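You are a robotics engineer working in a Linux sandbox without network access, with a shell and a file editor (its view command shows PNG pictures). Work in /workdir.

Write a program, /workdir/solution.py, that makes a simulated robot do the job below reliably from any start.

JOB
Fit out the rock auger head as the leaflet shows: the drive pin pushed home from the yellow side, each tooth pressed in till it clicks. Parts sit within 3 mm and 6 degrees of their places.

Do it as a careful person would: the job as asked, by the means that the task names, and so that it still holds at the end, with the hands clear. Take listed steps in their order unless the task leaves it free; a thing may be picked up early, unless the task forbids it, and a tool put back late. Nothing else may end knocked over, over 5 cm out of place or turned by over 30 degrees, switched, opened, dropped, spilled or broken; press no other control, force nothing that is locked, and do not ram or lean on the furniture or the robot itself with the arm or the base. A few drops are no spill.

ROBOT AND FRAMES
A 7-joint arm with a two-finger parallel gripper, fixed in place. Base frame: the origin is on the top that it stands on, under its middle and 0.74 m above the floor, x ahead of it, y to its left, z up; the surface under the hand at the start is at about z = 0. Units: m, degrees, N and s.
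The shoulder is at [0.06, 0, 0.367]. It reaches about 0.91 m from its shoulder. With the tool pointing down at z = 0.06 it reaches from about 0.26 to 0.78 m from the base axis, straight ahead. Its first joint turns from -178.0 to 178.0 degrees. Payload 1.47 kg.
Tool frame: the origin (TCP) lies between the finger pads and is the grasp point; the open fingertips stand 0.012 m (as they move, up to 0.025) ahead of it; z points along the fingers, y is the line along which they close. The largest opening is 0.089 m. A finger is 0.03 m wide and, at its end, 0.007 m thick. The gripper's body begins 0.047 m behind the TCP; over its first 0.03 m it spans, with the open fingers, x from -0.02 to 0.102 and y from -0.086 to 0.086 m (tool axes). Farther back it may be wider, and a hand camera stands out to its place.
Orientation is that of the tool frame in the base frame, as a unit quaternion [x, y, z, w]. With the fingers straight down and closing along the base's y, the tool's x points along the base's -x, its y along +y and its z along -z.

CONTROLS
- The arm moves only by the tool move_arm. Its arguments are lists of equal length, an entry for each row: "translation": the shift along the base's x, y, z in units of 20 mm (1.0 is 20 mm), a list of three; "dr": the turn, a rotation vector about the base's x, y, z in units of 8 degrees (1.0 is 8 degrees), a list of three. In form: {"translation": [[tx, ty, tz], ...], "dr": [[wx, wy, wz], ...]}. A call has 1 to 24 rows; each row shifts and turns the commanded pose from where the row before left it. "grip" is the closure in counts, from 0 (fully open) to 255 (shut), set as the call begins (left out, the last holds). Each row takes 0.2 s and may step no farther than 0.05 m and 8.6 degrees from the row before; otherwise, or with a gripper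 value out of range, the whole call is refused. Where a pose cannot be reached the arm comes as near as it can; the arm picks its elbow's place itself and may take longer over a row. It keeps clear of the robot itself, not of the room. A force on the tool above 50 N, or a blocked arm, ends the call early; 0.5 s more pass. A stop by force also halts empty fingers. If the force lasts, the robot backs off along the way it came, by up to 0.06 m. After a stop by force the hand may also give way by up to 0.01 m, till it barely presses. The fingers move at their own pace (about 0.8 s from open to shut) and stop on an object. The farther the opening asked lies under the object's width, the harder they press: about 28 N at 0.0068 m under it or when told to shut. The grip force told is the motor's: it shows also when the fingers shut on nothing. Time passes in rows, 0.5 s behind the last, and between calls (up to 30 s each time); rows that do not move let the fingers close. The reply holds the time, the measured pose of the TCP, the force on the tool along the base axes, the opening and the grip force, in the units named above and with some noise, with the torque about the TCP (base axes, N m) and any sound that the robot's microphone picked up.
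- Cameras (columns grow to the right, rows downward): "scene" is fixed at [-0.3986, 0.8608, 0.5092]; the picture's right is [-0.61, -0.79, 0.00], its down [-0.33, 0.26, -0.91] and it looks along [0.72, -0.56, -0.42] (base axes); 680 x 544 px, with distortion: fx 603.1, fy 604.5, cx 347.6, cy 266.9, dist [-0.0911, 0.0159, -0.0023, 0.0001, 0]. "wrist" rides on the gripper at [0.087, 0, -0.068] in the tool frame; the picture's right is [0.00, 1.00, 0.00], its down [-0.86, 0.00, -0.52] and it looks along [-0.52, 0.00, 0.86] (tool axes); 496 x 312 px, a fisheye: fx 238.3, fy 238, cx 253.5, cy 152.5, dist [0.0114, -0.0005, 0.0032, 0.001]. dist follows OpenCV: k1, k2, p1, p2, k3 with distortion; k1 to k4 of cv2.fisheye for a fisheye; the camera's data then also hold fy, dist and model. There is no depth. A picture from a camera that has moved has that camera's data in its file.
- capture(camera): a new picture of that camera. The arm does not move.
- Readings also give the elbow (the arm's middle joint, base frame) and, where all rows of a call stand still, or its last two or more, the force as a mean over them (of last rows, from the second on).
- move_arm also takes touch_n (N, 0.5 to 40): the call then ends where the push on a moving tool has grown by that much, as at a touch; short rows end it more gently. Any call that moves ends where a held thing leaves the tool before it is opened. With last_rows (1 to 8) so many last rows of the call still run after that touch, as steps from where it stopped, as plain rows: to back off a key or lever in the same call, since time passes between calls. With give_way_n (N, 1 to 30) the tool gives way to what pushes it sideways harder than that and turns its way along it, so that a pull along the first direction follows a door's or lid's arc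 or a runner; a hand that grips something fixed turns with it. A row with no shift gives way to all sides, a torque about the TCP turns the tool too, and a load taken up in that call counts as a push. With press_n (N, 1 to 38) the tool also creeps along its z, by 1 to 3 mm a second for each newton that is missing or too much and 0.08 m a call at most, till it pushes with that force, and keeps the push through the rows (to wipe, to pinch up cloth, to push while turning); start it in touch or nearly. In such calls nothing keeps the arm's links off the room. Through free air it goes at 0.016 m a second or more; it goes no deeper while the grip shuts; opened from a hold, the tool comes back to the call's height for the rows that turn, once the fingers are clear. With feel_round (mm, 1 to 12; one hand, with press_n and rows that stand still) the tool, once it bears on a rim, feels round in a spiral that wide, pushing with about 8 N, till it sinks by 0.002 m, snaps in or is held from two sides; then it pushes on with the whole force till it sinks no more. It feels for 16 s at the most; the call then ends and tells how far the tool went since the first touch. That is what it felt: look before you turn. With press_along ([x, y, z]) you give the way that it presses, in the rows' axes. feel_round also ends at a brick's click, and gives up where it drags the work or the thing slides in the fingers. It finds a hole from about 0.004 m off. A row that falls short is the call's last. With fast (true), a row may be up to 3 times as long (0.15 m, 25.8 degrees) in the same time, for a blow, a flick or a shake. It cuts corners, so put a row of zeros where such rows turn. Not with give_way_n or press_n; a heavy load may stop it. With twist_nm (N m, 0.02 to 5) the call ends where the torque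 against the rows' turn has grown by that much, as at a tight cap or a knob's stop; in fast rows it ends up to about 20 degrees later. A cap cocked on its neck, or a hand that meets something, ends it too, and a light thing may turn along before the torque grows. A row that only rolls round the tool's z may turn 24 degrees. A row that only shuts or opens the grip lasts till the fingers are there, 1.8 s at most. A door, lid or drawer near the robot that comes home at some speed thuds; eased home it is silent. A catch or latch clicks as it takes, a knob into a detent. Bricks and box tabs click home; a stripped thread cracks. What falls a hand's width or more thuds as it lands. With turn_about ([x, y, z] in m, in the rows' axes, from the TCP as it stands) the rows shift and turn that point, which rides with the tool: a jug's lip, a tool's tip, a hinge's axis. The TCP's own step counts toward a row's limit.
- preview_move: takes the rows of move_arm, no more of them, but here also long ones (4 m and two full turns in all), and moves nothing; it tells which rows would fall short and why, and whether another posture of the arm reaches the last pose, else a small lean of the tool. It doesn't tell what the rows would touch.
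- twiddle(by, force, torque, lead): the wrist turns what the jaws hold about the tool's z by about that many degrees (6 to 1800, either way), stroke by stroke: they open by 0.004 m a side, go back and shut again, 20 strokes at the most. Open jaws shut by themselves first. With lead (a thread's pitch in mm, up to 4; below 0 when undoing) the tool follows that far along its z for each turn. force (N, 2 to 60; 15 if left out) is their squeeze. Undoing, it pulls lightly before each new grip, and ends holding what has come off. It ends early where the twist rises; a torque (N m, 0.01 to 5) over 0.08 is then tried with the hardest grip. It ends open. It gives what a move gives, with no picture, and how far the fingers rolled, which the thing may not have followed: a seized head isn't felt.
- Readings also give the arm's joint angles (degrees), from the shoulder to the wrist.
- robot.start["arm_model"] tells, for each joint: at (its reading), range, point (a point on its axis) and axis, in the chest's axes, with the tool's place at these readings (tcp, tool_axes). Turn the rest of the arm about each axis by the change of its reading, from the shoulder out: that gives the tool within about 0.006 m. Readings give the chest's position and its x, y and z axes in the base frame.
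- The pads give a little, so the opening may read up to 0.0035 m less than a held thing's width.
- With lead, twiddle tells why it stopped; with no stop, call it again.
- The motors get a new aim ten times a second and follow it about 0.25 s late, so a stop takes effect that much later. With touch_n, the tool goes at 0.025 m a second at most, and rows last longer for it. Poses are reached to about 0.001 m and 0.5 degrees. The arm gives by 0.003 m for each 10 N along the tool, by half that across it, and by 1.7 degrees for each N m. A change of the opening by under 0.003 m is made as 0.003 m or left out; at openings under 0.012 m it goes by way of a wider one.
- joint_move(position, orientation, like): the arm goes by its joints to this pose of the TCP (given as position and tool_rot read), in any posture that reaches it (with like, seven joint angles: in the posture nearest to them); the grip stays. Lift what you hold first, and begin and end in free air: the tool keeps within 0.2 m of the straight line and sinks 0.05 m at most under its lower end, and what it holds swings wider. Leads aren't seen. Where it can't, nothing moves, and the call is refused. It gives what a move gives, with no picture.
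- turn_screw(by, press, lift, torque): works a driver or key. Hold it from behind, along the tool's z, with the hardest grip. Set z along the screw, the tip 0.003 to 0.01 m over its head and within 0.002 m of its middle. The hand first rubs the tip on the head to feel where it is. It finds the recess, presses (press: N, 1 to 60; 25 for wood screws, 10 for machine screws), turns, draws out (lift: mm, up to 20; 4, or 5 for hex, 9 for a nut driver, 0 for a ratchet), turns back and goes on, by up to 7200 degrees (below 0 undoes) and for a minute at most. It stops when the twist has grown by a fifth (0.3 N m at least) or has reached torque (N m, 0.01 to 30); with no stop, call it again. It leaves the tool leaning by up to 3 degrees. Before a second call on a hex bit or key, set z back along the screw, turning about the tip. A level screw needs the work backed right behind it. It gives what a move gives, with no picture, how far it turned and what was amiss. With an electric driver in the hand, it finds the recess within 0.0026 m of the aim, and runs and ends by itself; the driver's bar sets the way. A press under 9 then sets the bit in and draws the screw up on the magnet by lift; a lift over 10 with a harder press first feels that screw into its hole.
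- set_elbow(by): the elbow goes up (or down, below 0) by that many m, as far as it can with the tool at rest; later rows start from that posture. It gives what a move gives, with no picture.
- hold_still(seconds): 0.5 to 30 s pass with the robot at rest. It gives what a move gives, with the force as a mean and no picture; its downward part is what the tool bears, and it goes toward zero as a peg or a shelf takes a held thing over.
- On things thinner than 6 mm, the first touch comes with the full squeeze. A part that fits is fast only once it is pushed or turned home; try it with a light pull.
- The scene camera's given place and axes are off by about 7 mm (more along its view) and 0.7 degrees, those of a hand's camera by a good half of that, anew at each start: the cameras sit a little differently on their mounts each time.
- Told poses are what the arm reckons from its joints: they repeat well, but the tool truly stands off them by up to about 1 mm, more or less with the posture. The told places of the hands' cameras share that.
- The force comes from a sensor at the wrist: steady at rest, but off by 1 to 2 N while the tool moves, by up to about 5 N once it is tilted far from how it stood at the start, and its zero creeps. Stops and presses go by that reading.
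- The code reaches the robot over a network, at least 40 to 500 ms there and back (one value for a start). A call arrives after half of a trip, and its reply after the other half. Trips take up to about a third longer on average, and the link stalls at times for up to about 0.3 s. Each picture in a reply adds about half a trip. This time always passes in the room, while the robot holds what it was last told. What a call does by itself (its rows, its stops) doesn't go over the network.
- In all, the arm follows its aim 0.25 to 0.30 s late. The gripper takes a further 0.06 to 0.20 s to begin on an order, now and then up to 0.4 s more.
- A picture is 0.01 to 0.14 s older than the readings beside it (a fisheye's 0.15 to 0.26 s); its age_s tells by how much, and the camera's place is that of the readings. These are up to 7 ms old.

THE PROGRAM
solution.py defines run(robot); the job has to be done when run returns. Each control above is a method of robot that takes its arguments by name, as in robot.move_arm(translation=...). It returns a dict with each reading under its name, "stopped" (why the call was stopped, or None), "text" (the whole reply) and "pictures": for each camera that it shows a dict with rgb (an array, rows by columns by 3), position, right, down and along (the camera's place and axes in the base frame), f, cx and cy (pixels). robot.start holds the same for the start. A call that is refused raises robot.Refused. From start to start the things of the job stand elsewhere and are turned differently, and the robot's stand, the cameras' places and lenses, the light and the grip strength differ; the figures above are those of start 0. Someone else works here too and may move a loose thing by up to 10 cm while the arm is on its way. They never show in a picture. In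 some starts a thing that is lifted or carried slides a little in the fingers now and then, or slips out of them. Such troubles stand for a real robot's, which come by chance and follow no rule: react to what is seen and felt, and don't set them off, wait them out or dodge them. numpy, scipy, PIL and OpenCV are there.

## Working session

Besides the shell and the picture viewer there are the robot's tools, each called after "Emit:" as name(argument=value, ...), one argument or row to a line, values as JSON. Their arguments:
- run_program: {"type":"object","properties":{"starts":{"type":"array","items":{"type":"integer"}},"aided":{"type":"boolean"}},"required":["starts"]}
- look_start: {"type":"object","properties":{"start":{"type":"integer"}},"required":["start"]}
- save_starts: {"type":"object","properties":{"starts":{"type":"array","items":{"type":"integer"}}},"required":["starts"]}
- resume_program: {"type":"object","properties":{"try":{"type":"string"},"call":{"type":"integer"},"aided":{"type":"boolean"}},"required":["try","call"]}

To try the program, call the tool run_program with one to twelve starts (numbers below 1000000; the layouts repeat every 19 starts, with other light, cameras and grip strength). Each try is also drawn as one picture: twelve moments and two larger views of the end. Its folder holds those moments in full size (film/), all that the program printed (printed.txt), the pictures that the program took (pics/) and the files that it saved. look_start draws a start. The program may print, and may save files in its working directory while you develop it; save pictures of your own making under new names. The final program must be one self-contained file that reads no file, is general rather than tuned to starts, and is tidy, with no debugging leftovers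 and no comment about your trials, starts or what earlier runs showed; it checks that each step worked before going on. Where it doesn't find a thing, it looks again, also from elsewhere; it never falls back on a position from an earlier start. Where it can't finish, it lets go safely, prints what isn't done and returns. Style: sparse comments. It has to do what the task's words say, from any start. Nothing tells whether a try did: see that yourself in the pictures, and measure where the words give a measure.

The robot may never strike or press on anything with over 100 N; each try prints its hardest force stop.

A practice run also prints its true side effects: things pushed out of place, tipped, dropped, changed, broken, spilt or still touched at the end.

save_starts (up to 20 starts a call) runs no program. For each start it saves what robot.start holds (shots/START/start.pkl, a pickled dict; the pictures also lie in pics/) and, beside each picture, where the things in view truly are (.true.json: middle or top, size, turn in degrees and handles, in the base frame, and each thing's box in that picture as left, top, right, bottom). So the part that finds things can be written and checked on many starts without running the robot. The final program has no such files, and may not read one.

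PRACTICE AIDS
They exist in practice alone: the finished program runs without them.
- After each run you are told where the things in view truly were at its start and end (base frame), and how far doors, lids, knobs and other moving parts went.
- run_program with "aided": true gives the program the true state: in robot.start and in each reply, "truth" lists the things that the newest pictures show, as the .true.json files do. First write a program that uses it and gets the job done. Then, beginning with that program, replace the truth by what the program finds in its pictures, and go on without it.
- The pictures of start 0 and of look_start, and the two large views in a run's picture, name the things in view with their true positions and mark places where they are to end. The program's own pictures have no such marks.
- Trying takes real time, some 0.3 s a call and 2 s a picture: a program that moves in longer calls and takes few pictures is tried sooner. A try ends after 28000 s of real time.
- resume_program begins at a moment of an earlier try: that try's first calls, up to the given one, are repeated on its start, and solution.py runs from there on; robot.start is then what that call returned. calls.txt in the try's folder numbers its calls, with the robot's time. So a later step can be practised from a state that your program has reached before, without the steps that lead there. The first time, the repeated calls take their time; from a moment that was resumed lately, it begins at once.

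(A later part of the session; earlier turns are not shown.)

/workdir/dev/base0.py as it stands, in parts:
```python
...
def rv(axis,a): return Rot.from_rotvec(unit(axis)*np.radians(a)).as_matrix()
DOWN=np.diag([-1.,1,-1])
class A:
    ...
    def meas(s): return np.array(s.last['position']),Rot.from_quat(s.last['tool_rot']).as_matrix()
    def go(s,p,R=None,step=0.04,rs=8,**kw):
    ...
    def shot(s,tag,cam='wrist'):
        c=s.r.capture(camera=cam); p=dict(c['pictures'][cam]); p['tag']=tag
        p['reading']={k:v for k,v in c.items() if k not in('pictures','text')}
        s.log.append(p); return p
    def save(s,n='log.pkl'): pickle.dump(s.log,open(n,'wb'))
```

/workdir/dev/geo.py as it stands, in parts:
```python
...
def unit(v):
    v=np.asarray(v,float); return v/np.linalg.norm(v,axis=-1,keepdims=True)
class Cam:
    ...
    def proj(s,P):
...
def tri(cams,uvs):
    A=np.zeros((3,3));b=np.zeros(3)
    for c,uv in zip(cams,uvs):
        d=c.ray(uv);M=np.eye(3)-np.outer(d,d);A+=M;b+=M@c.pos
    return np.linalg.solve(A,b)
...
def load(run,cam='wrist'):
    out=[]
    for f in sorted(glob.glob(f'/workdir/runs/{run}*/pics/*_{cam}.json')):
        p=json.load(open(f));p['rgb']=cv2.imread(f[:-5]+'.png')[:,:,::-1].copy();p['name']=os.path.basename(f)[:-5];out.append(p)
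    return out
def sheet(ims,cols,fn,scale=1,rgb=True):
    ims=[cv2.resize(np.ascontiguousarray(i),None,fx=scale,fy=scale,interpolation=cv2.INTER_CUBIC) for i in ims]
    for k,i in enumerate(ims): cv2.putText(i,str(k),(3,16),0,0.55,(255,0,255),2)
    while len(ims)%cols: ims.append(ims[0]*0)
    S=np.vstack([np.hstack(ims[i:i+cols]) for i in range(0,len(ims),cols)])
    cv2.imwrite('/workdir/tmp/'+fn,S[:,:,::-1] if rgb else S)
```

View /workdir/tmp/a.png

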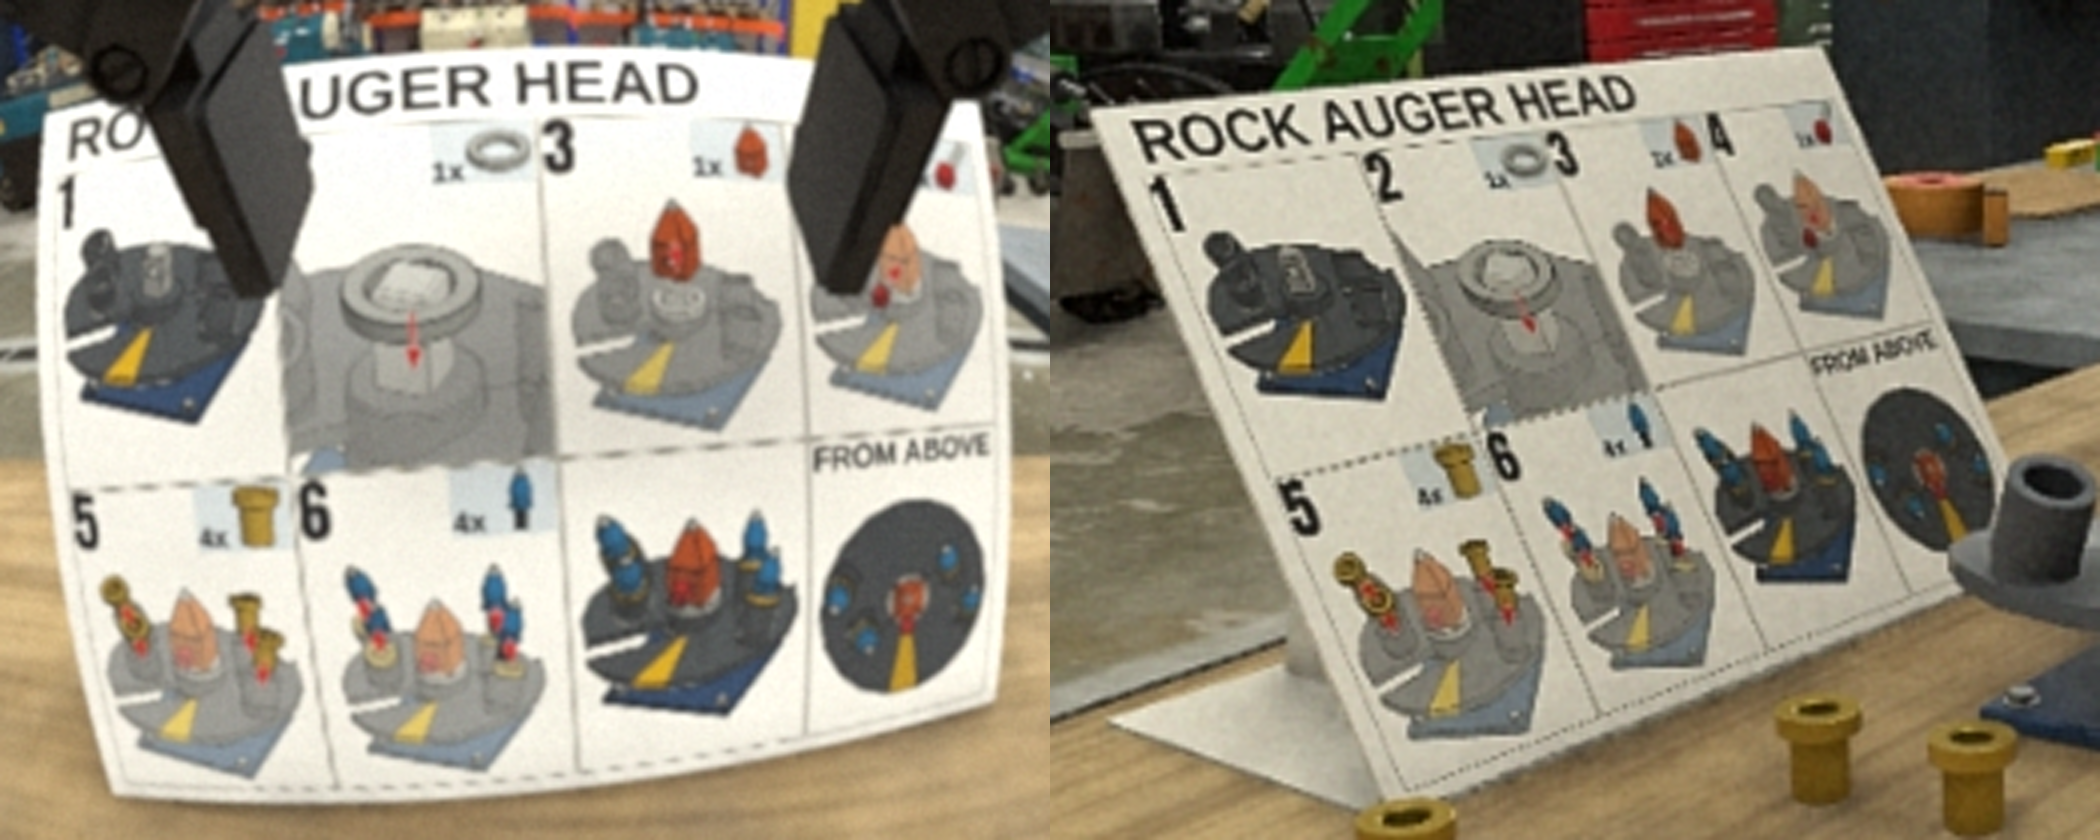

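View /workdir/tmp/b.png

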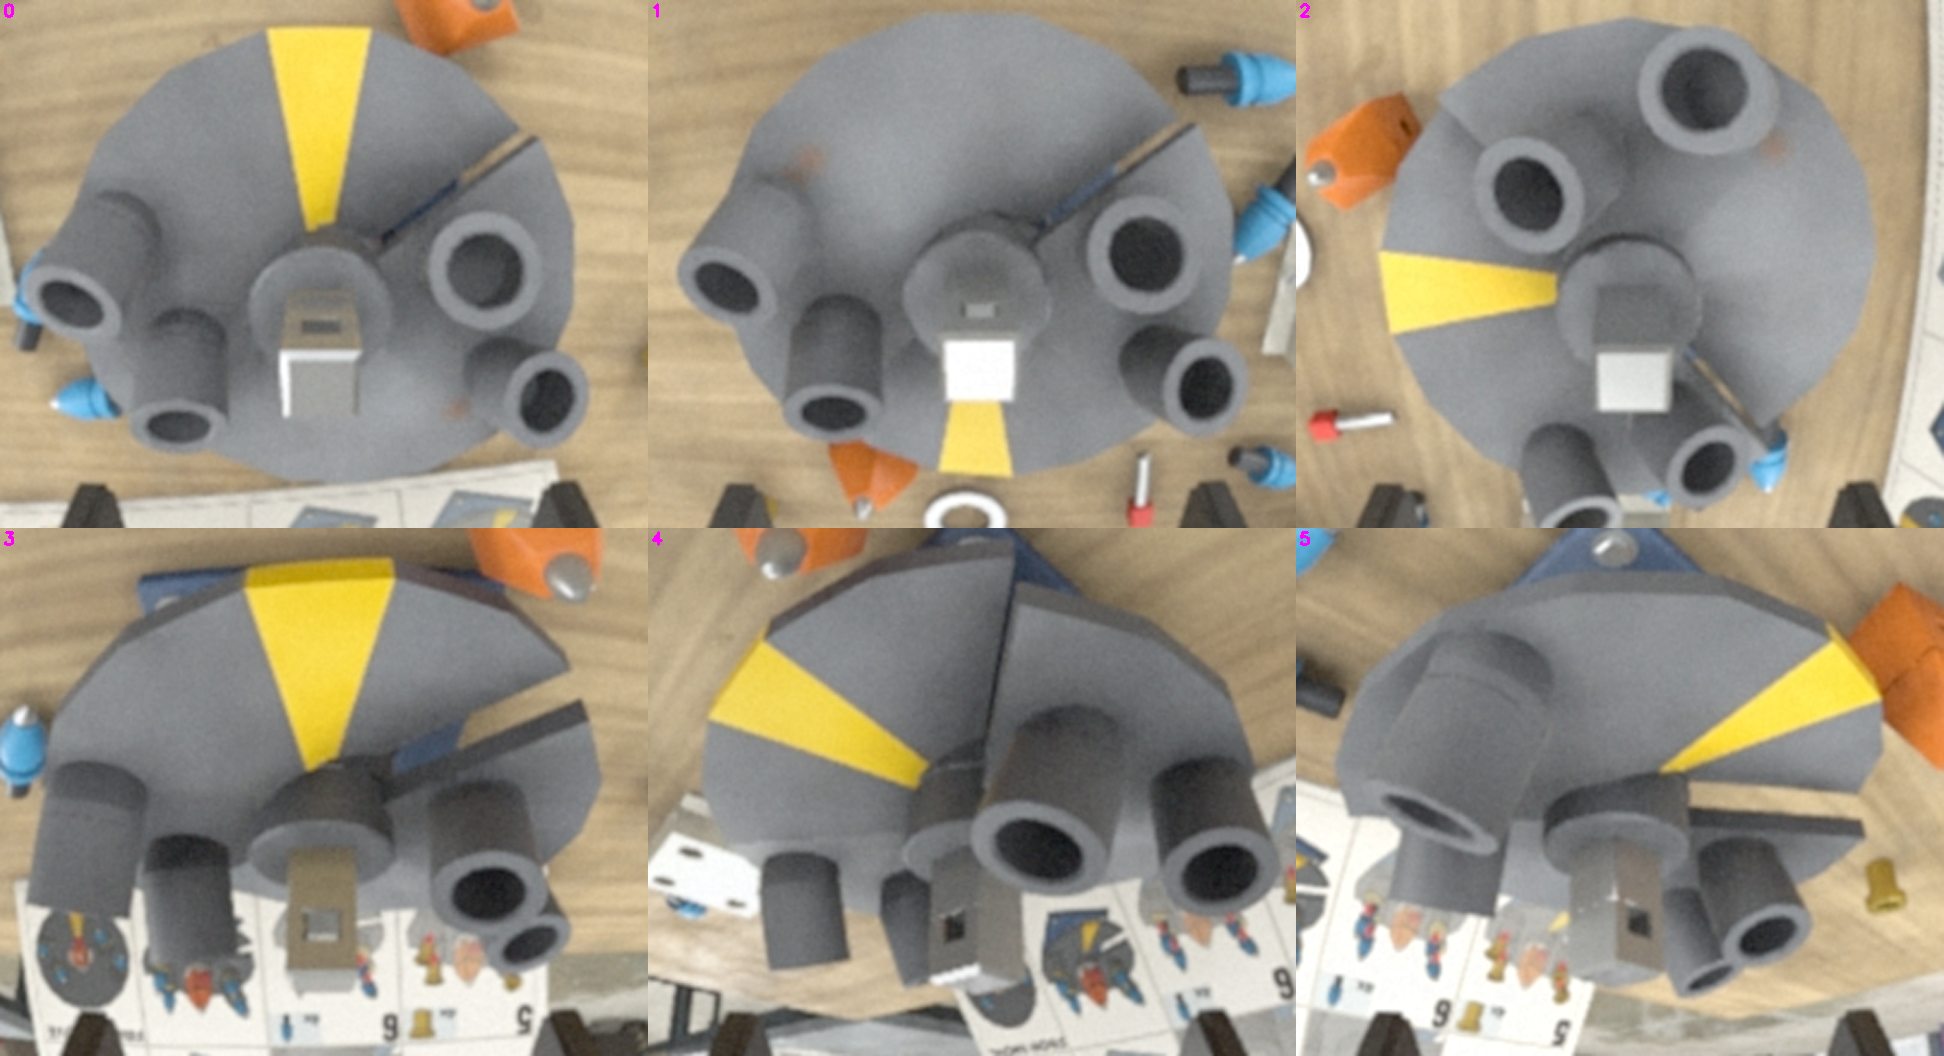

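```bash
cd /workdir/dev; cat > fit.py <<'E'
from geo import *
import copy
from scipy.optimize import least_squares
from scipy.ndimage import map_coordinates, gaussian_filter
def Rz(a): return Rot.from_euler('z',a,degrees=True).as_matrix()
def adj(c,m):
    d=copy.copy(c); d.pos=c.pos+c.R@m[:3]*1e-3; d.R=c.R@Rot.from_rotvec(m[3:6],degrees=True).as_matrix()
    if len(m)>6: d.f=c.f*(1+m[6]*.01)
    return d
def perp(a):
    u=unit(np.cross(a,[0.3,1,0.01] if abs(a[1])<.9 else [1,0,0])); return u,np.cross(a,u)
def circle(c,a,r,n=32):
    u,v=perp(a);t=np.arange(n)*2*np.pi/n;d=np.outer(np.cos(t),u)+np.outer(np.sin(t),v)
    return c+r*d,np.cross(a,d),d
def line(p,q,out,n=8,m=0.12):
    t=np.linspace(m,1-m,n)[:,None];p=np.asarray(p);q=np.asarray(q)
    return p+(q-p)*t,np.tile(unit(q-p),(n,1)),np.tile(out,(n,1))
def sil(c,a,r0,r1,t0,t1,cam,n=6):
    v=cam.pos-c;v=v-a*(v@a);D=np.linalg.norm(v);v=v/D;w=np.cross(a,v);o=[]
    for s in(1,-1):
        k=(r0+r1)/2/D;d=v*k+s*w*np.sqrt(max(1-k*k,0));o.append(line(c+a*t0+d*r0,c+a*t1+d*r1,s*w,n,0))
    return tuple(np.vstack(x) for x in zip(*o))
def chans(rgb):
    f=gaussian_filter(rgb.astype(np.float32),(0.6,0.6,0))
    return f
def search(img,uv,n,w,kind):
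    s=np.arange(-w-1,w+1.01,0.25)
    X=uv[:,None,:]+n[:,None,:]*s[None,:,None]
    t=np.stack([-n[:,1],n[:,0]],1)
    pr=0
    for o in(-1,0,1):
        Y=(X+t[:,None,:]*o).astype(np.float32);pr=pr+cv2.remap(img,Y[...,0],Y[...,1],cv2.INTER_CUBIC,borderMode=cv2.BORDER_REPLICATE)/3
    g=(pr[:,6:]-pr[:,:-6])/1.5;s=s[3:-3]
    if kind is None: e=np.linalg.norm(g,axis=2)/1.732
    else: e=g@np.array(kind,float)
    i=np.argmax(e*np.exp(-.5*(s/(w*1.0))**2),1);k=np.arange(len(i))
    for _ in range(4):
        i=np.clip(i,1,len(s)-2);i=i+(e[k,i+1]>e[k,i])*1-(e[k,i-1]>np.maximum(e[k,i],e[k,i+1]))*1
    ok=(i>0)&(i<len(s)-1);i=np.clip(i,1,len(s)-2)
    a,b,c=e[k,i-1],e[k,i],e[k,i+1];ok&=(b>=a)&(b>=c)
    d=s[i]+0.25*np.clip(0.5*(a-c)/np.minimum(a-2*b+c,-1e-6),-1,1)
    return d,np.where(ok,b,0)
def fit(cams,model,x0,sig,widths=(5,3,2,1.5),verbose=True,minE=2.0):
    x=np.array(x0,float);x0=x.copy();sig=np.array(sig,float);free=sig>0
    for c in cams:
        if not hasattr(c,'img'): c.img=chans(c.rgb)
    for w in widths:
        obs=[]
        for c in cams:
            ca,cur=model(x,c);o=[];
            for (P,T,O),kind,vis in cur:
                uv=ca.proj(P);t=unit(ca.proj(P+T*1e-4)-uv);n=np.stack([-t[:,1],t[:,0]],1)
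                n*=np.sign(np.sum(n*(ca.proj(P+O*1e-4)-uv),1))[:,None]
                d,e=search(c.img,uv,n,w,kind)
                h,wd=c.rgb.shape[:2]
                ok=vis&(e>minE)&(uv[:,0]>4)&(uv[:,0]<wd-5)&(uv[:,1]>4)&(uv[:,1]<h-5)&~((uv[:,1]>195)&(np.abs(np.abs(uv[:,0]-255)-135)<60)&c.fish)
                o.append((uv+n*d[:,None],n,np.where(ok,np.minimum(e/8,1),0)))
            obs.append([np.concatenate(z) for z in zip(*o)])
        def res(z,pri=True):
            y=x.copy();y[free]=z;r=[]
            for c,(q,n,wt) in zip(cams,obs):
                ca,cur=model(y,c);uv=ca.proj(np.vstack([k[0][0] for k in cur]))
                r.append((np.sum((uv-q)*n,1)*wt)[wt>0])
            return np.concatenate(r)
        for it in range(2):
            z=x[free];r=res(z);J=np.stack([(res(z+np.eye(len(z))[i]*1e-3)-r)/1e-3 for i in range(len(z))],1);dz=np.zeros(len(z))
            for _ in range(8):
                W=1/(1+((r+J@dz)/(0.2*w))**2)/0.25
                H=J.T@(J*W[:,None])+np.diag(1/sig[free]**2)
                dz=-np.linalg.solve(H,J.T@(W*r)+(z-x0[free])/sig[free]**2)
            x[free]=z+dz
            if w<3: break
        r=res(x[free])
        if verbose: print(w,len(r),'med',np.median(np.abs(r)).round(3),'rms',r.std().round(3))
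    sd=np.zeros(len(x));sd[free]=np.sqrt(np.diag(np.linalg.inv(H)))
    return x,sd
def draw(c,model,x,box,scale=3,gam=0.7):
    ca,cur=model(x,c);x0,y0,x1,y1=box
    im=cv2.resize((255*(c.rgb[y0:y1,x0:x1]/255.)**gam).astype(np.uint8),None,fx=scale,fy=scale,interpolation=cv2.INTER_CUBIC)
    for (P,T,O),kind,vis in cur:
        for (u,v),k in zip(ca.proj(P),np.broadcast_to(vis,len(P))):
            if k: cv2.circle(im,(int(((u-x0+.5)*scale-.5)*16),int(((v-y0+.5)*scale-.5)*16)),16,(0,255,0),-1,cv2.LINE_AA,4)
    return im
def hitcyl(o,P,c,a,r,t0,t1):
    # does segment o->P pass through the cylinder
    s=np.linspace(0.0015,0.09,45)[None,:,None];X=P[:,None,:]+unit(o-P)[:,None,:]*s-c
    t=X@a;return ((t>t0)&(t<t1)&(np.sum(X*X,2)-t*t<r*r)).any(1)
E
cat > head1.py <<'E'
from fit import *
np.set_printoptions(precision=2,suppress=True,linewidth=160)
P=load('003');cams=[Cam(p) for i,p in enumerate(P[:21]) if i not in(0,12)]
C=[Cam(p) for p in P]
g=lambda x,y,k:(120+((x-648*(k%3))+.5)/2.4-.5,((y-528*(k//3))+.5)/2.4-.5)
v=[C[2],C[8],C[5]]
pk=[tri(v,[g(485,270,0),g(833,411,1),g(1528,192,2)]),tri(v,[g(545,398,0),g(727,288,1),g(1703,90,2)]),
 tri(v,[g(178,426,0),g(1146,253,1),g(1708,467,2)]),tri(v[:2],[g(72,304,0),g(1205,385,1)])]
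print(np.array(pk)*1000)
H=np.array([356.5,402.])
# head frame: +x to the yellow side
x0=[0]*6+[H[0],H[1],180.5]
sig=[4,4,5,.5,.5,.5,5,5,3]
for p,ax in zip(pk,[(15,-5),(15,-10),(-15,5),(-15,10)]):
    q=Rz(-180.5)@(p*1000-[*H,0]);x0+=list(q)+list(ax)+[12.5,19];sig+=[5,5,5,15,15,3,3]
x0+=[145,11.5,142,100,27, 107,70,65,26,73,68];sig+=[5,3,0,5,3, 5,5,5,5,5,5]
Z=np.array([0,0,1.]);LUM=(.33,.33,.33)
def model(x,c):
    ca=adj(c,x[:6]);R=Rz(x[8]);o=np.array([x[6],x[7],0])*1e-3;cur=[];cy=[]
    W=lambda p:o+R@np.array(p)*1e-3
    for i in range(4):
        p=x[9+7*i:16+7*i];a=R@unit([np.tan(np.radians(p[3])),np.tan(np.radians(p[4])),1]);cc=W(p[:3]);cy.append((cc,a,p[6]*1e-3,-.04,0))
        face=unit(ca.pos-cc)@a>0.3
        cur.append([circle(cc,a,p[5]*1e-3),LUM,face]);cur.append([circle(cc,a,p[6]*1e-3),None,face])
        cur.append([sil(cc,a,p[6]*1e-3,p[6]*1e-3,-.022,-.003,ca),None,unit(ca.pos-cc)@a<0.85])
    zt,hw,_,zh,rh,ro,z1,z2,ri,z3,z4=x[37:48]
    for k in range(4):
        Q=Rz(90*k);n=R@Q@[1,0,0]
        cur.append([line(W(Q@[hw,-hw,zt]),W(Q@[hw,hw,zt]),n),None,n@(ca.pos-W(Q@[hw,0,zt]))<0])
    cur.append([circle(W([0,0,zh]),Z,rh*1e-3),None,True])
    Y=(-.5,-.5,1);a=11.25
    A,B,Cc,D=W(Rz(-a)@[ro,0,z1]),W(Rz(a)@[ro,0,z2]),W(Rz(a)@[ri,0,z3]),W(Rz(-a)@[ri,0,z4])
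    cur.append([line(A,D,R@[0,-1,0],14),Y,True]);cur.append([line(B,Cc,R@[0,1,0],14),Y,True])
    cur.append([line(A,B,R@[1,0,0]),Y,(R@[1,0,0])@(ca.pos-A)<0])
    if not hasattr(c,'vis'):
        cy.append((o,Z,.0135,.1,.143));cy.append((o,Z,.026,0,.099))
        c.vis=[]
        for k in cur:
            vis=np.broadcast_to(k[2],len(k[0][0])).copy()
            for q in cy: vis&=~hitcyl(ca.pos,k[0][0],q[0],q[1],q[2]-.0005,q[3],q[4]-.0005)
            c.vis.append(vis)
    for k,vv in zip(cur,c.vis):k[2]=vv
    return ca,cur
sig=np.array(sig,float);sig[45]=0
x,sd=fit(cams,model,x0,sig,(6,5,4))
for c in cams: del c.vis
x,sd=fit(cams,model,x,sig,(3,2,1.5,1.5))
print(x[:9],sd[:9]);print(x[9:37].reshape(4,7));print(sd[9:37].reshape(4,7));print(x[37:],sd[37:])
np.save('x_head1.npy',x)
sheet([draw(cams[i],model,x,(120,0,390,220),2.4) for i in(1,7,4,15,16,18)],3,'a.png')
E
time python3 head1.py
```

```text
[[330.28 450.89 125.61]
 [377.47 479.97 126.17]
 [388.43 351.36 126.06]
 [340.8  321.59 125.16]]
6 5897 med 0.423 rms 2.114
5 5922 med 0.346 rms 1.421
4 5911 med 0.295 rms 0.99
3 5683 med 0.255 rms 0.683
2 5670 med 0.238 rms 0.476
1.5 5604 med 0.23 rms 0.408
1.5 5602 med 0.23 rms 0.407
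[ -1.64  -3.75  -5.86  -0.1    0.11   0.19 358.96 400.94 181.06] [0.09 0.09 0.31 0.02 0.03 0.05 0.05 0.05 0.07]
[[ 30.04 -53.49 119.73  21.6    6.75  12.12  18.8 ]
 [-21.52 -84.28 119.76  19.88  -9.45  12.19  18.87]
 [-30.09  53.6  119.45 -21.67  -6.35  12.09  18.91]
 [ 21.4   84.36 119.43 -20.29   9.32  12.13  18.8 ]]
[[0.08 0.08 0.1  0.15 0.16 0.03 0.04]
 [0.09 0.13 0.11 0.16 0.18 0.03 0.04]
 [0.09 0.1  0.12 0.22 0.2  0.03 0.04]
 [0.1  0.12 0.13 0.19 0.22 0.04 0.04]]
[139.5   10.63 142.    90.03  27.85 108.52  64.62  70.34  26.    60.79  64.37] [0.31 0.13 0.   0.12 0.06 0.18 0.2  0.35 0.   0.55 0.22]
real	0m12.814s
user	0m14.041s
sys	0m0.124s
```

View /workdir/tmp/a.png

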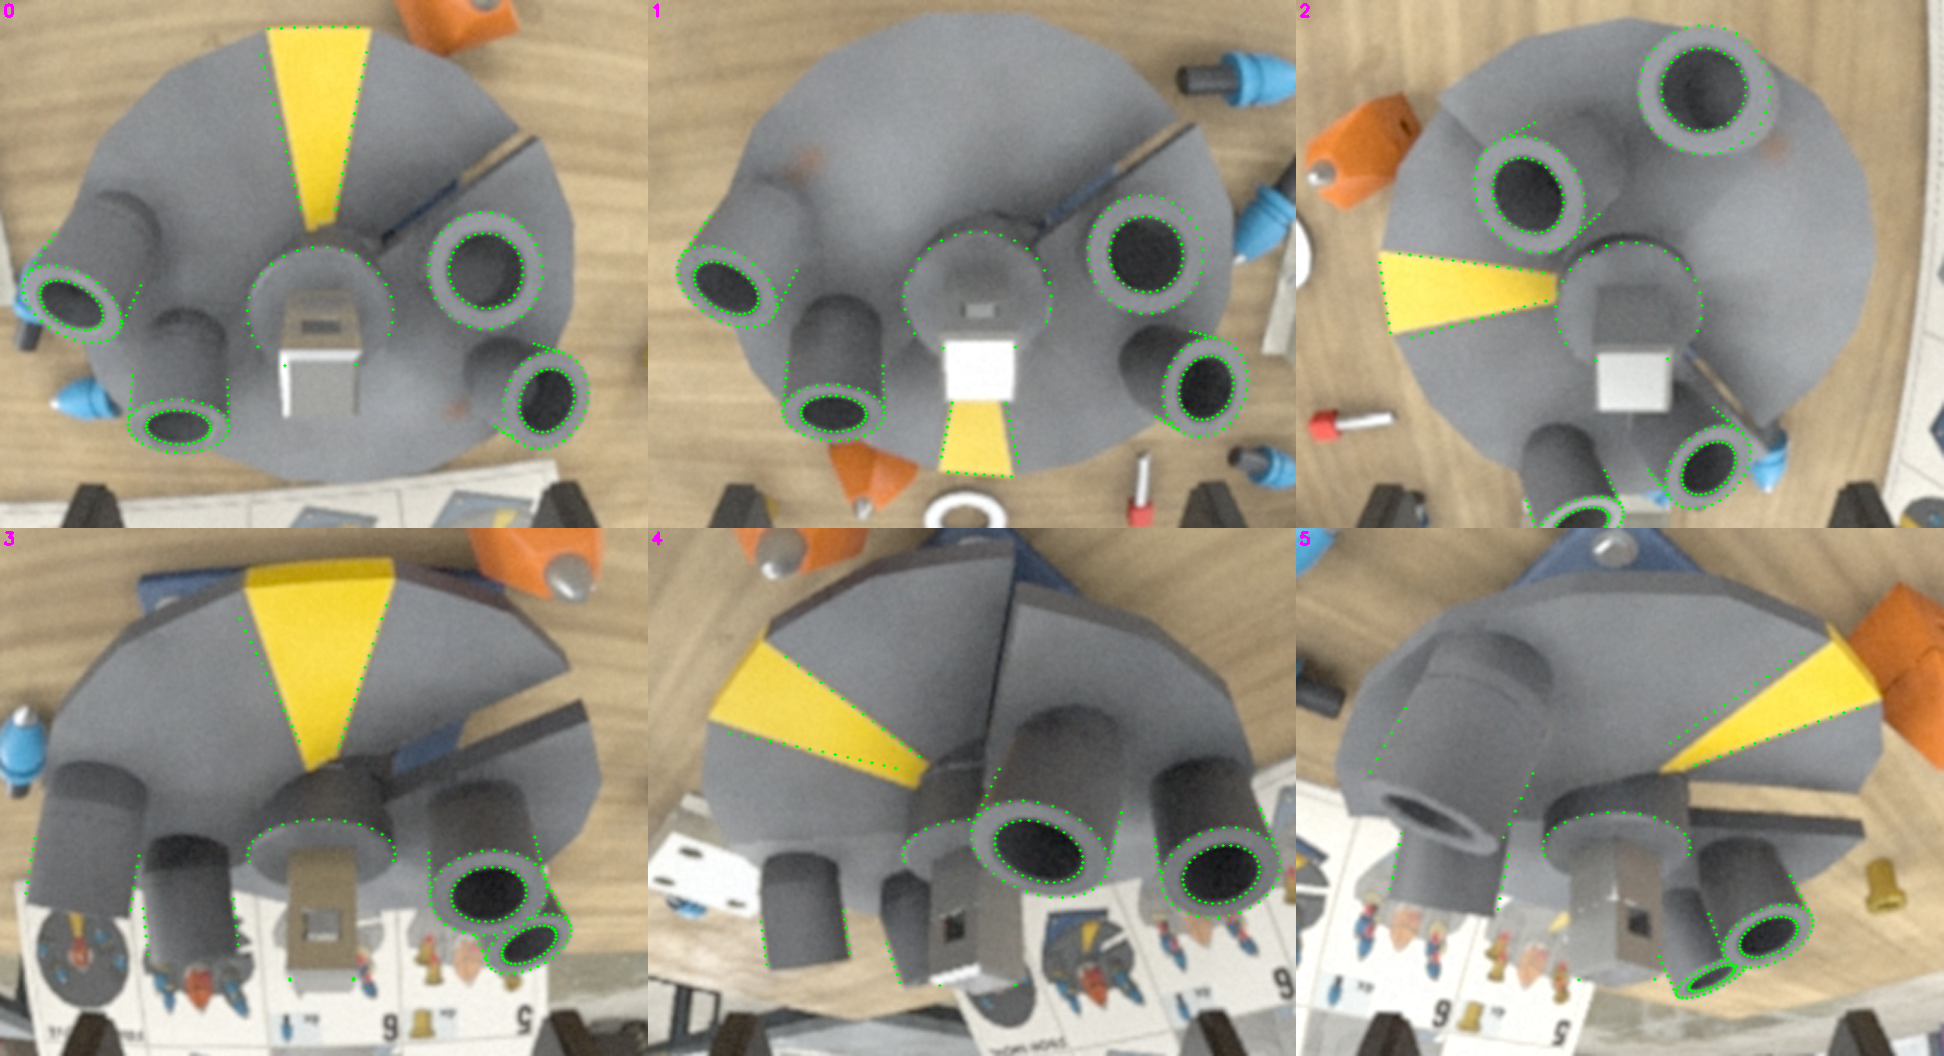

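```bash
cd /workdir/dev; cat > head2.py <<'E'
from fit import *
np.set_printoptions(precision=2,suppress=True,linewidth=160)
Z=np.array([0,0,1.]);LUM=(.33,.33,.33)
G=dict(mx=(-1.6,4),my=(-3.7,4),mz=(-5,5),rx=(0,.5),ry=(0,.5),rz=(0,.5),f=(0,1),hx=(359,5),hy=(401,5),yaw=(181,3),
 ax=(30,3),ay=(-53.5,3),az=(119.6,3),au=(21.6,5),av=(6.6,5),bx=(-21.5,3),by=(-84.3,3),bz=(119.6,3),bu=(20,5),bv=(-9.4,5),ri=(12.1,1),ro=(18.8,1),
 zt=(141,3),wt=(9.5,1),hw=(11,1),zc=(138,3),zh=(90,3),rh=(27.8,1),R=(108,3),ya=(10,2),yo=(0,2),z0=(66,3),slope=(.14,.1),zi=(66,3),zp=(121,3),hp=(4.5,2))
N=list(G)
def model(x,c):
    g=dict(zip(N,x));globals().update({'_'+k:v for k,v in g.items()})
    ca=adj(c,x[:7]);R=Rz(_yaw);o=np.array([_hx,_hy,0])*1e-3;cur=[];cy=[]
    W=lambda p:o+R@np.array(p)*1e-3
    for s in(0,180):
      for p in (x[10:15],x[15:20]):
        a=R@Rz(s)@unit([np.tan(np.radians(p[3])),np.tan(np.radians(p[4])),1]);cc=W(Rz(s)@p[:3]);cy.append((cc,a,_ro*1e-3,-.04,0))
        face=unit(ca.pos-cc)@a>0.3
        cur.append([circle(cc,a,_ri*1e-3),LUM,face]);cur.append([circle(cc,a,_ro*1e-3),None,face])
        cur.append([sil(cc,a,_ro*1e-3,_ro*1e-3,-.022,-.003,ca),None,unit(ca.pos-cc)@a<0.85])
    cur.append([circle(W([0,0,_zh]),Z,_rh*1e-3),None,True])
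    Y=(-.5,-.5,1)
    F=lambda a,r,z:W(Rz(a+_yo)@[r,0,z+_slope*a])
    A,B,Cc,D=F(-_ya,_R,_z0),F(_ya,_R,_z0),F(_ya,30,_zi),F(-_ya,30,_zi)
    cur.append([line(A,D,R@[0,-1,0],14),Y,True]);cur.append([line(B,Cc,R@[0,1,0],14),Y,True])
    cur.append([line(A,B,R@[1,0,0]),Y,(R@[1,0,0])@(ca.pos-A)<0])
    for s in (0,180):
      for k in range(-2,7):
        a=k*2*_ya;A=o+Rz(s)@(F(a-_ya,_R,_z0)-o);B=o+Rz(s)@(F(a+_ya,_R,_z0)-o);n=R@Rz(s+a)@[1,0,0]
        cur.append([line(A,B,n,5),None,n@(ca.pos-A)<0])
    n0=len(cur)
    for k in range(4):
        Q=Rz(90*k);n=R@Q@[1,0,0];n2=R@Q@[0,1,0];v=ca.pos-W(Q@[_hw,0,_zt]);v2=ca.pos-W(Q@[_hw,_hw,_zt])
        cur.append([line(W(Q@[_wt,-_wt,_zt]),W(Q@[_wt,_wt,_zt]),n),None,v[2]>0.03])
        cur.append([line(W(Q@[_hw,-_hw,_zc]),W(Q@[_hw,_hw,_zc]),n),None,unit(v)@n>0.5])
        cur.append([line(W(Q@[_hw,_hw,_zh]),W(Q@[_hw,_hw,_zc]),n+n2,12),None,(v2@n>0)!=(v2@n2>0)])
        if k%2==0:
            for j in range(4):
                X=Rot.from_euler('x',90*j,degrees=True).as_matrix();cc=np.array([_hw,0,_zp])
                cur.append([line(W(Q@(cc+X@[0,_hp,-_hp])),W(Q@(cc+X@[0,_hp,_hp])),R@Q@X@[0,1,0],5,.25),None,unit(v)@n>0.5])
    if not hasattr(c,'vis'):
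        c.vis=[]
        for i,k in enumerate(cur):
            vis=np.broadcast_to(k[2],len(k[0][0])).copy()
            for q in cy+([(o,Z,.0135,.09,.141),(o,Z,.026,0,.089)] if i<n0 else []): vis&=~hitcyl(ca.pos,k[0][0],q[0],q[1],q[2]-.0005,q[3],q[4]-.0005)
            c.vis.append(vis)
    for k,vv in zip(cur,c.vis):k[2]=vv
    return ca,cur
if __name__=='__main__':
    P=load('003');cams=[Cam(p) for i,p in enumerate(P[:21]) if i not in(0,12)]
    x0=[G[k][0] for k in N];sig=[G[k][1] for k in N]
    x,sd=fit(cams,model,x0,sig,(4,3,3))
    for c in cams: del c.vis
    x,sd=fit(cams,model,x,sig,(2,1.5,1.5))
    print(' '.join(f'{k}={a:.2f}({b:.2f})' for k,a,b in zip(N,x,sd)))
    np.save('x_head2.npy',x)
    sheet([draw(cams[i],model,x,(130,0,380,200),2.6) for i in(1,15,16)],3,'a.png')
E
time python3 head2.py
```

```text
4 7941 med 0.311 rms 0.997
3 8014 med 0.276 rms 0.71
3 7985 med 0.267 rms 0.694
2 7965 med 0.247 rms 0.498
1.5 7860 med 0.238 rms 0.423
1.5 7855 med 0.237 rms 0.419
mx=-1.66(0.08) my=-3.77(0.08) mz=-6.02(0.28) rx=-0.10(0.02) ry=0.12(0.02) rz=0.16(0.04) f=0.14(0.12) hx=359.01(0.01) hy=400.96(0.01) yaw=179.95(0.19) ax=31.11(0.18) ay=-52.90(0.13) az=119.54(0.10) au=21.46(0.13) av=6.96(0.15) bx=-19.77(0.28) by=-84.69(0.14) bz=119.55(0.10) bu=20.22(0.13) bv=-8.89(0.15) ri=12.12(0.02) ro=18.83(0.03) zt=139.93(0.12) wt=10.37(0.03) hw=11.95(0.03) zc=137.47(0.13) zh=90.09(0.10) rh=27.89(0.06) R=107.86(0.16) ya=10.13(0.02) yo=0.07(0.19) z0=67.06(0.10) slope=0.20(0.00) zi=66.27(0.15) zp=122.28(0.14) hp=4.91(0.09)
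real	0m20.903s
user	0m21.933s
sys	0m0.128s
```

View /workdir/tmp/a.png

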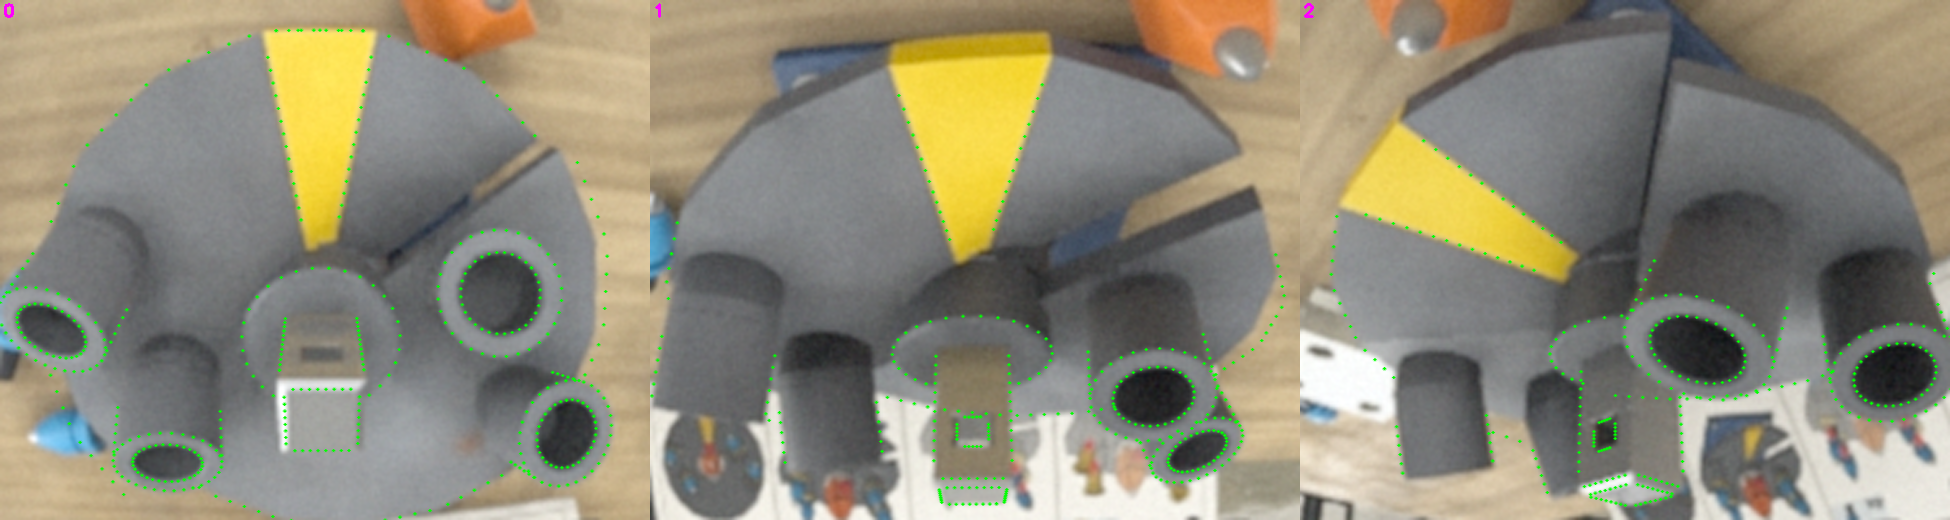

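```bash
cd /workdir; cat dev/base0.py > solution.py; cat >> solution.py <<'E'
def run(robot):
    a=A(robot)
    def view(T,yaw,tilt,dist,tag):
        R=Rz(yaw)@DOWN;R=rv(R[:,1],-tilt)@R
        look=R@np.array([-0.52,0,0.856]); p=np.array(T)-look*dist-R@np.array([0.087,0,-0.068])
        a.go([a.p[0],a.p[1],max(a.p[2],0.22)]);a.go([p[0],p[1],max(p[2],0.22)],R);a.go(p,R);robot.hold_still(seconds=0.5);a.shot(tag)
    for yaw,t in((-30,-15),(-90,0),(-150,-15),(-120,25)): view((0.159,0.555,0.02),yaw,t,0.15,'sl')
    for yaw,t in((-60,-20),(-90,0),(0,0)): view((0.156,0.406,0.005),yaw,t,0.15,'co')
    for yaw,t in((24,20),(-66,20),(-66,-25),(-20,0)): view((0.239,0.458,0.05),yaw,t,0.17,'pi')
    for yaw,t in((-84,-25),(-84,10),(-130,0),(0,-10)): view((0.182,0.285,0.007),yaw,t,0.14,'pin')
    for yaw,t in((-157,-25),(-157,0),(-110,0),(-200,10)): view((0.215,0.193,0.014),yaw,t,0.16,'to')
    for yaw,t in((-180,-10),(-270,0),(-225,20)): view((0.34,0.157,0.025),yaw,t,0.17,'bl')
    a.go([a.p[0],a.p[1],0.25])
    a.go([0.33,0.0,0.3],Rz(-180)@DOWN);robot.hold_still(seconds=0.5);a.shot('plate');a.shot('s','scene')
    a.go([0.2,0.25,0.3],Rz(-120)@DOWN);robot.hold_still(seconds=0.5);a.shot('plate')
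    a.go([0.1,0.45,0.2],Rz(-90)@DOWN)
    for g in (0,40,80,120,160,200,230,255):
        r=a.go(a.p,grip=g); r2=robot.hold_still(seconds=1.0); p=a.shot(f'grip{g}'); print(g,r['grip_width'],r2['grip_width'],r['time_s'],r2['gripper_force'])
    a.go([0.08,0.47,0.04])
    r=a.go([0.08,0.47,0.0],step=0.004,touch_n=3);print(r['text'])
    r=robot.hold_still(seconds=1.0);print(r['position'],r['ft_force'])
    r=robot.move_arm(translation=[[0,0,1]],dr=[[0,0,0]]);print(r['position'],r['ft_force'])
    a.p,a.R=a.meas();a.go(a.p,grip=100);a.go(a.p)
    r=a.go([0.08,0.47,0.0],step=0.004,touch_n=3);print(r['grip_width'],r['position'],r['ft_force'])
    r=robot.move_arm(translation=[[0,0,1]],dr=[[0,0,0]]);print(r['position'],r['ft_force'])
    a.p,a.R=a.meas();a.go(a.p,grip=0);a.go(a.p)
    r=a.go([0.08,0.47,0.0],step=0.004,touch_n=3);print(r['grip_width'],r['position'],r['ft_force'])
    a.go(a.p+[0,0,0.1])
    print(robot.preview_move(translation=[[0,20,0]],dr=[[0,0,0]]))
    print(robot.preview_move(translation=[[0,2,0]],dr=[[0,0,0]]))
E
```

```text
(no output)
```

Emit:
run_program(
  starts=[0],
)

```text
start 0: the program ran to its end; ended at 212 s after 158 calls; force stops 0; side effects: none; picture: runs/004_start0/film.png
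truly, at the start (base frame, m): wear sleeve middle [0.159, 0.555, 0.019], turned 27.0 degrees; wear sleeve middle [0.233, 0.683, 0.019], turned 161.0 degrees; wear sleeve middle [0.427, 0.619, 0.019], turned -117.0 degrees; wear sleeve middle [0.345, 0.678, 0.019], turned -144.0 degrees; wear collar middle [0.156, 0.406, 0.005], turned -79.0 degrees; pilot point middle [0.239, 0.458, 0.043], turned -66.0 degrees; drive pin middle [0.182, 0.285, 0.007], turned -84.0 degrees; bullet tooth middle [0.341, 0.073, 0.013], turned 46.0 degrees; bullet tooth middle [0.449, 0.267, 0.014], turned -167.0 degrees; bullet tooth middle [0.381, 0.243, 0.013], turned 63.0 degrees; bullet tooth middle [0.202, 0.193, 0.014], turned -67.0 degrees; leaflet middle [0.63, 0.363, 0.133], turned -83.0 degrees
truly, at the end (base frame, m): wear sleeve middle [0.159, 0.555, 0.019], turned 27.0 degrees; wear sleeve middle [0.233, 0.683, 0.019], turned 161.0 degrees; wear sleeve middle [0.427, 0.619, 0.019], turned -117.0 degrees; wear sleeve middle [0.345, 0.678, 0.019], turned -144.0 degrees; wear collar middle [0.156, 0.406, 0.005], turned -79.0 degrees; pilot point middle [0.239, 0.458, 0.043], turned -66.0 degrees; drive pin middle [0.182, 0.285, 0.007], turned -84.0 degrees; bullet tooth middle [0.341, 0.073, 0.013], turned 46.0 degrees; bullet tooth middle [0.202, 0.193, 0.014], turned -67.0 degrees
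0 0.0888 0.0888 164.8 0.1
40 0.0747 0.0747 167.8 0.0
80 0.0607 0.0607 170.8 0.1
120 0.0466 0.0466 173.5 0.0
160 0.0329 0.0329 176.9 0.0
200 0.0189 0.0189 179.7 0.0
230 0.0081 0.0081 182.7 0.2
255 0.0 0.0 185.4 22.3
time_s: 191.9
position: [0.0824, 0.4732, 0.1524]
tool_rot: [0.707, 0.707, 0.0, 0.001]
ft_force: [-0.3, 0.3, 0.2]
torque: [-0.04, -0.05, 0.0]
grip_width: 0.0
gripper_force: 22.8
joint angles: [128.2, 22.5, -41.2, 126.6, 23.5, 38.7, -19.5]
elbow: [-0.0049, 0.138, 0.623]
joints allow a turn about the tool's z of: [10.0, -170.0]
chest position: [-0.0001, 0.0001, 0.367]
chest axes: [[1.0, 0.0, 0.0], [0.0, 1.0, 0.0], [0.0, 0.0, 1.0]]
[0.0825, 0.4733, 0.1526] [-0.4, 0.2, 0.1]
[0.0828, 0.4733, 0.1724] [-0.1, 0.5, -0.2]
STOP time_s: 205.9
position: [0.079, 0.4697, 0.0225]
tool_rot: [0.707, 0.707, 0.001, 0.001]
ft_force: [0.0, 0.2, 0.7]
torque: [-0.01, -0.03, 0.01]
grip_width: 0.0544
gripper_force: 0.0
joint angles: [110.5, 39.1, -19.4, 124.1, 34.0, 21.8, -26.8]
elbow: [-0.0018, 0.215, 0.5629]
joints allow a turn about the tool's z of: [0.0, -220.0]
chest position: [-0.0001, 0.0001, 0.367]
chest axes: [[1.0, 0.0, 0.0], [0.0, 1.0, 0.0], [0.0, 0.0, 1.0]]
stopped in row 15: the force on the tool changed by as much as was asked; the commanded pose now lies on the row's line, as far along as the tool got
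0.0544 [0.079, 0.4697, 0.0225] [0.0, 0.2, 0.7]
[0.0784, 0.4698, 0.0424] [-0.4, 0.2, -0.3]
0.0884 [0.0799, 0.4697, 0.0193] [-0.3, 0.2, 0.0]
{'stopped': None, 'text': 'would fall short: row 1 (row 1: the arm is stretched; short by 0.146 m and 0.0 degrees; no clear posture reaches the last pose from here)', 'would fall short': 'row 1 (row 1: the arm is stretched; short by 0.146 m and 0.0 degrees; no clear posture reaches the last pose from here)', 'pictures': {}}
{'stopped': None, 'text': 'every row is in reach', 'every row is in reach': '', 'pictures': {}}
```

```bash
cd /workdir; tail -22 runs/004_start0/calls.txt | tr '\n' ';'; cd dev; python3 -c "
from geo import *
P=load('004')
for i,p in enumerate(P[22:]):print(i+22,p['name'],p['position'])
sheet([p['rgb'] for p in P[1:25]],4,'a.png')
sheet([p['rgb'] for p in P[25:33]],4,'b.png')
"
```

```text
137 181.4 s capture;138 182.7 s move_arm;139 184.3 s hold_still;140 184.3 s capture;141 185.4 s move_arm;142 187.0 s hold_still;143 187.1 s capture;144 189.2 s move_arm;145 191.9 s move_arm;146 193.5 s hold_still;147 194.3 s move_arm;148 195.8 s move_arm;149 196.6 s move_arm;150 202.0 s move_arm;151 205.9 s move_arm;152 206.9 s move_arm;153 208.3 s move_arm;154 209.2 s move_arm;155 211.0 s move_arm;156 212.2 s move_arm;157 212.3 s preview_move;158 212.4 s preview_move;22 133_wrist [0.4343, 0.0665, 0.2847]
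23 138_wrist [0.4179, 0.0033, 0.5201]
24 142_wrist [0.2448, 0.3283, 0.5201]
25 146_wrist [0.1019, 0.5405, 0.4207]
26 150_wrist [0.1019, 0.5405, 0.4206]
27 153_wrist [0.1019, 0.5405, 0.4206]
28 156_wrist [0.1019, 0.5405, 0.4206]
29 160_wrist [0.1019, 0.5405, 0.4205]
30 163_wrist [0.1019, 0.5405, 0.4205]
31 166_wrist [0.1019, 0.5405, 0.4205]
32 170_wrist [0.1019, 0.5405, 0.4205]
```

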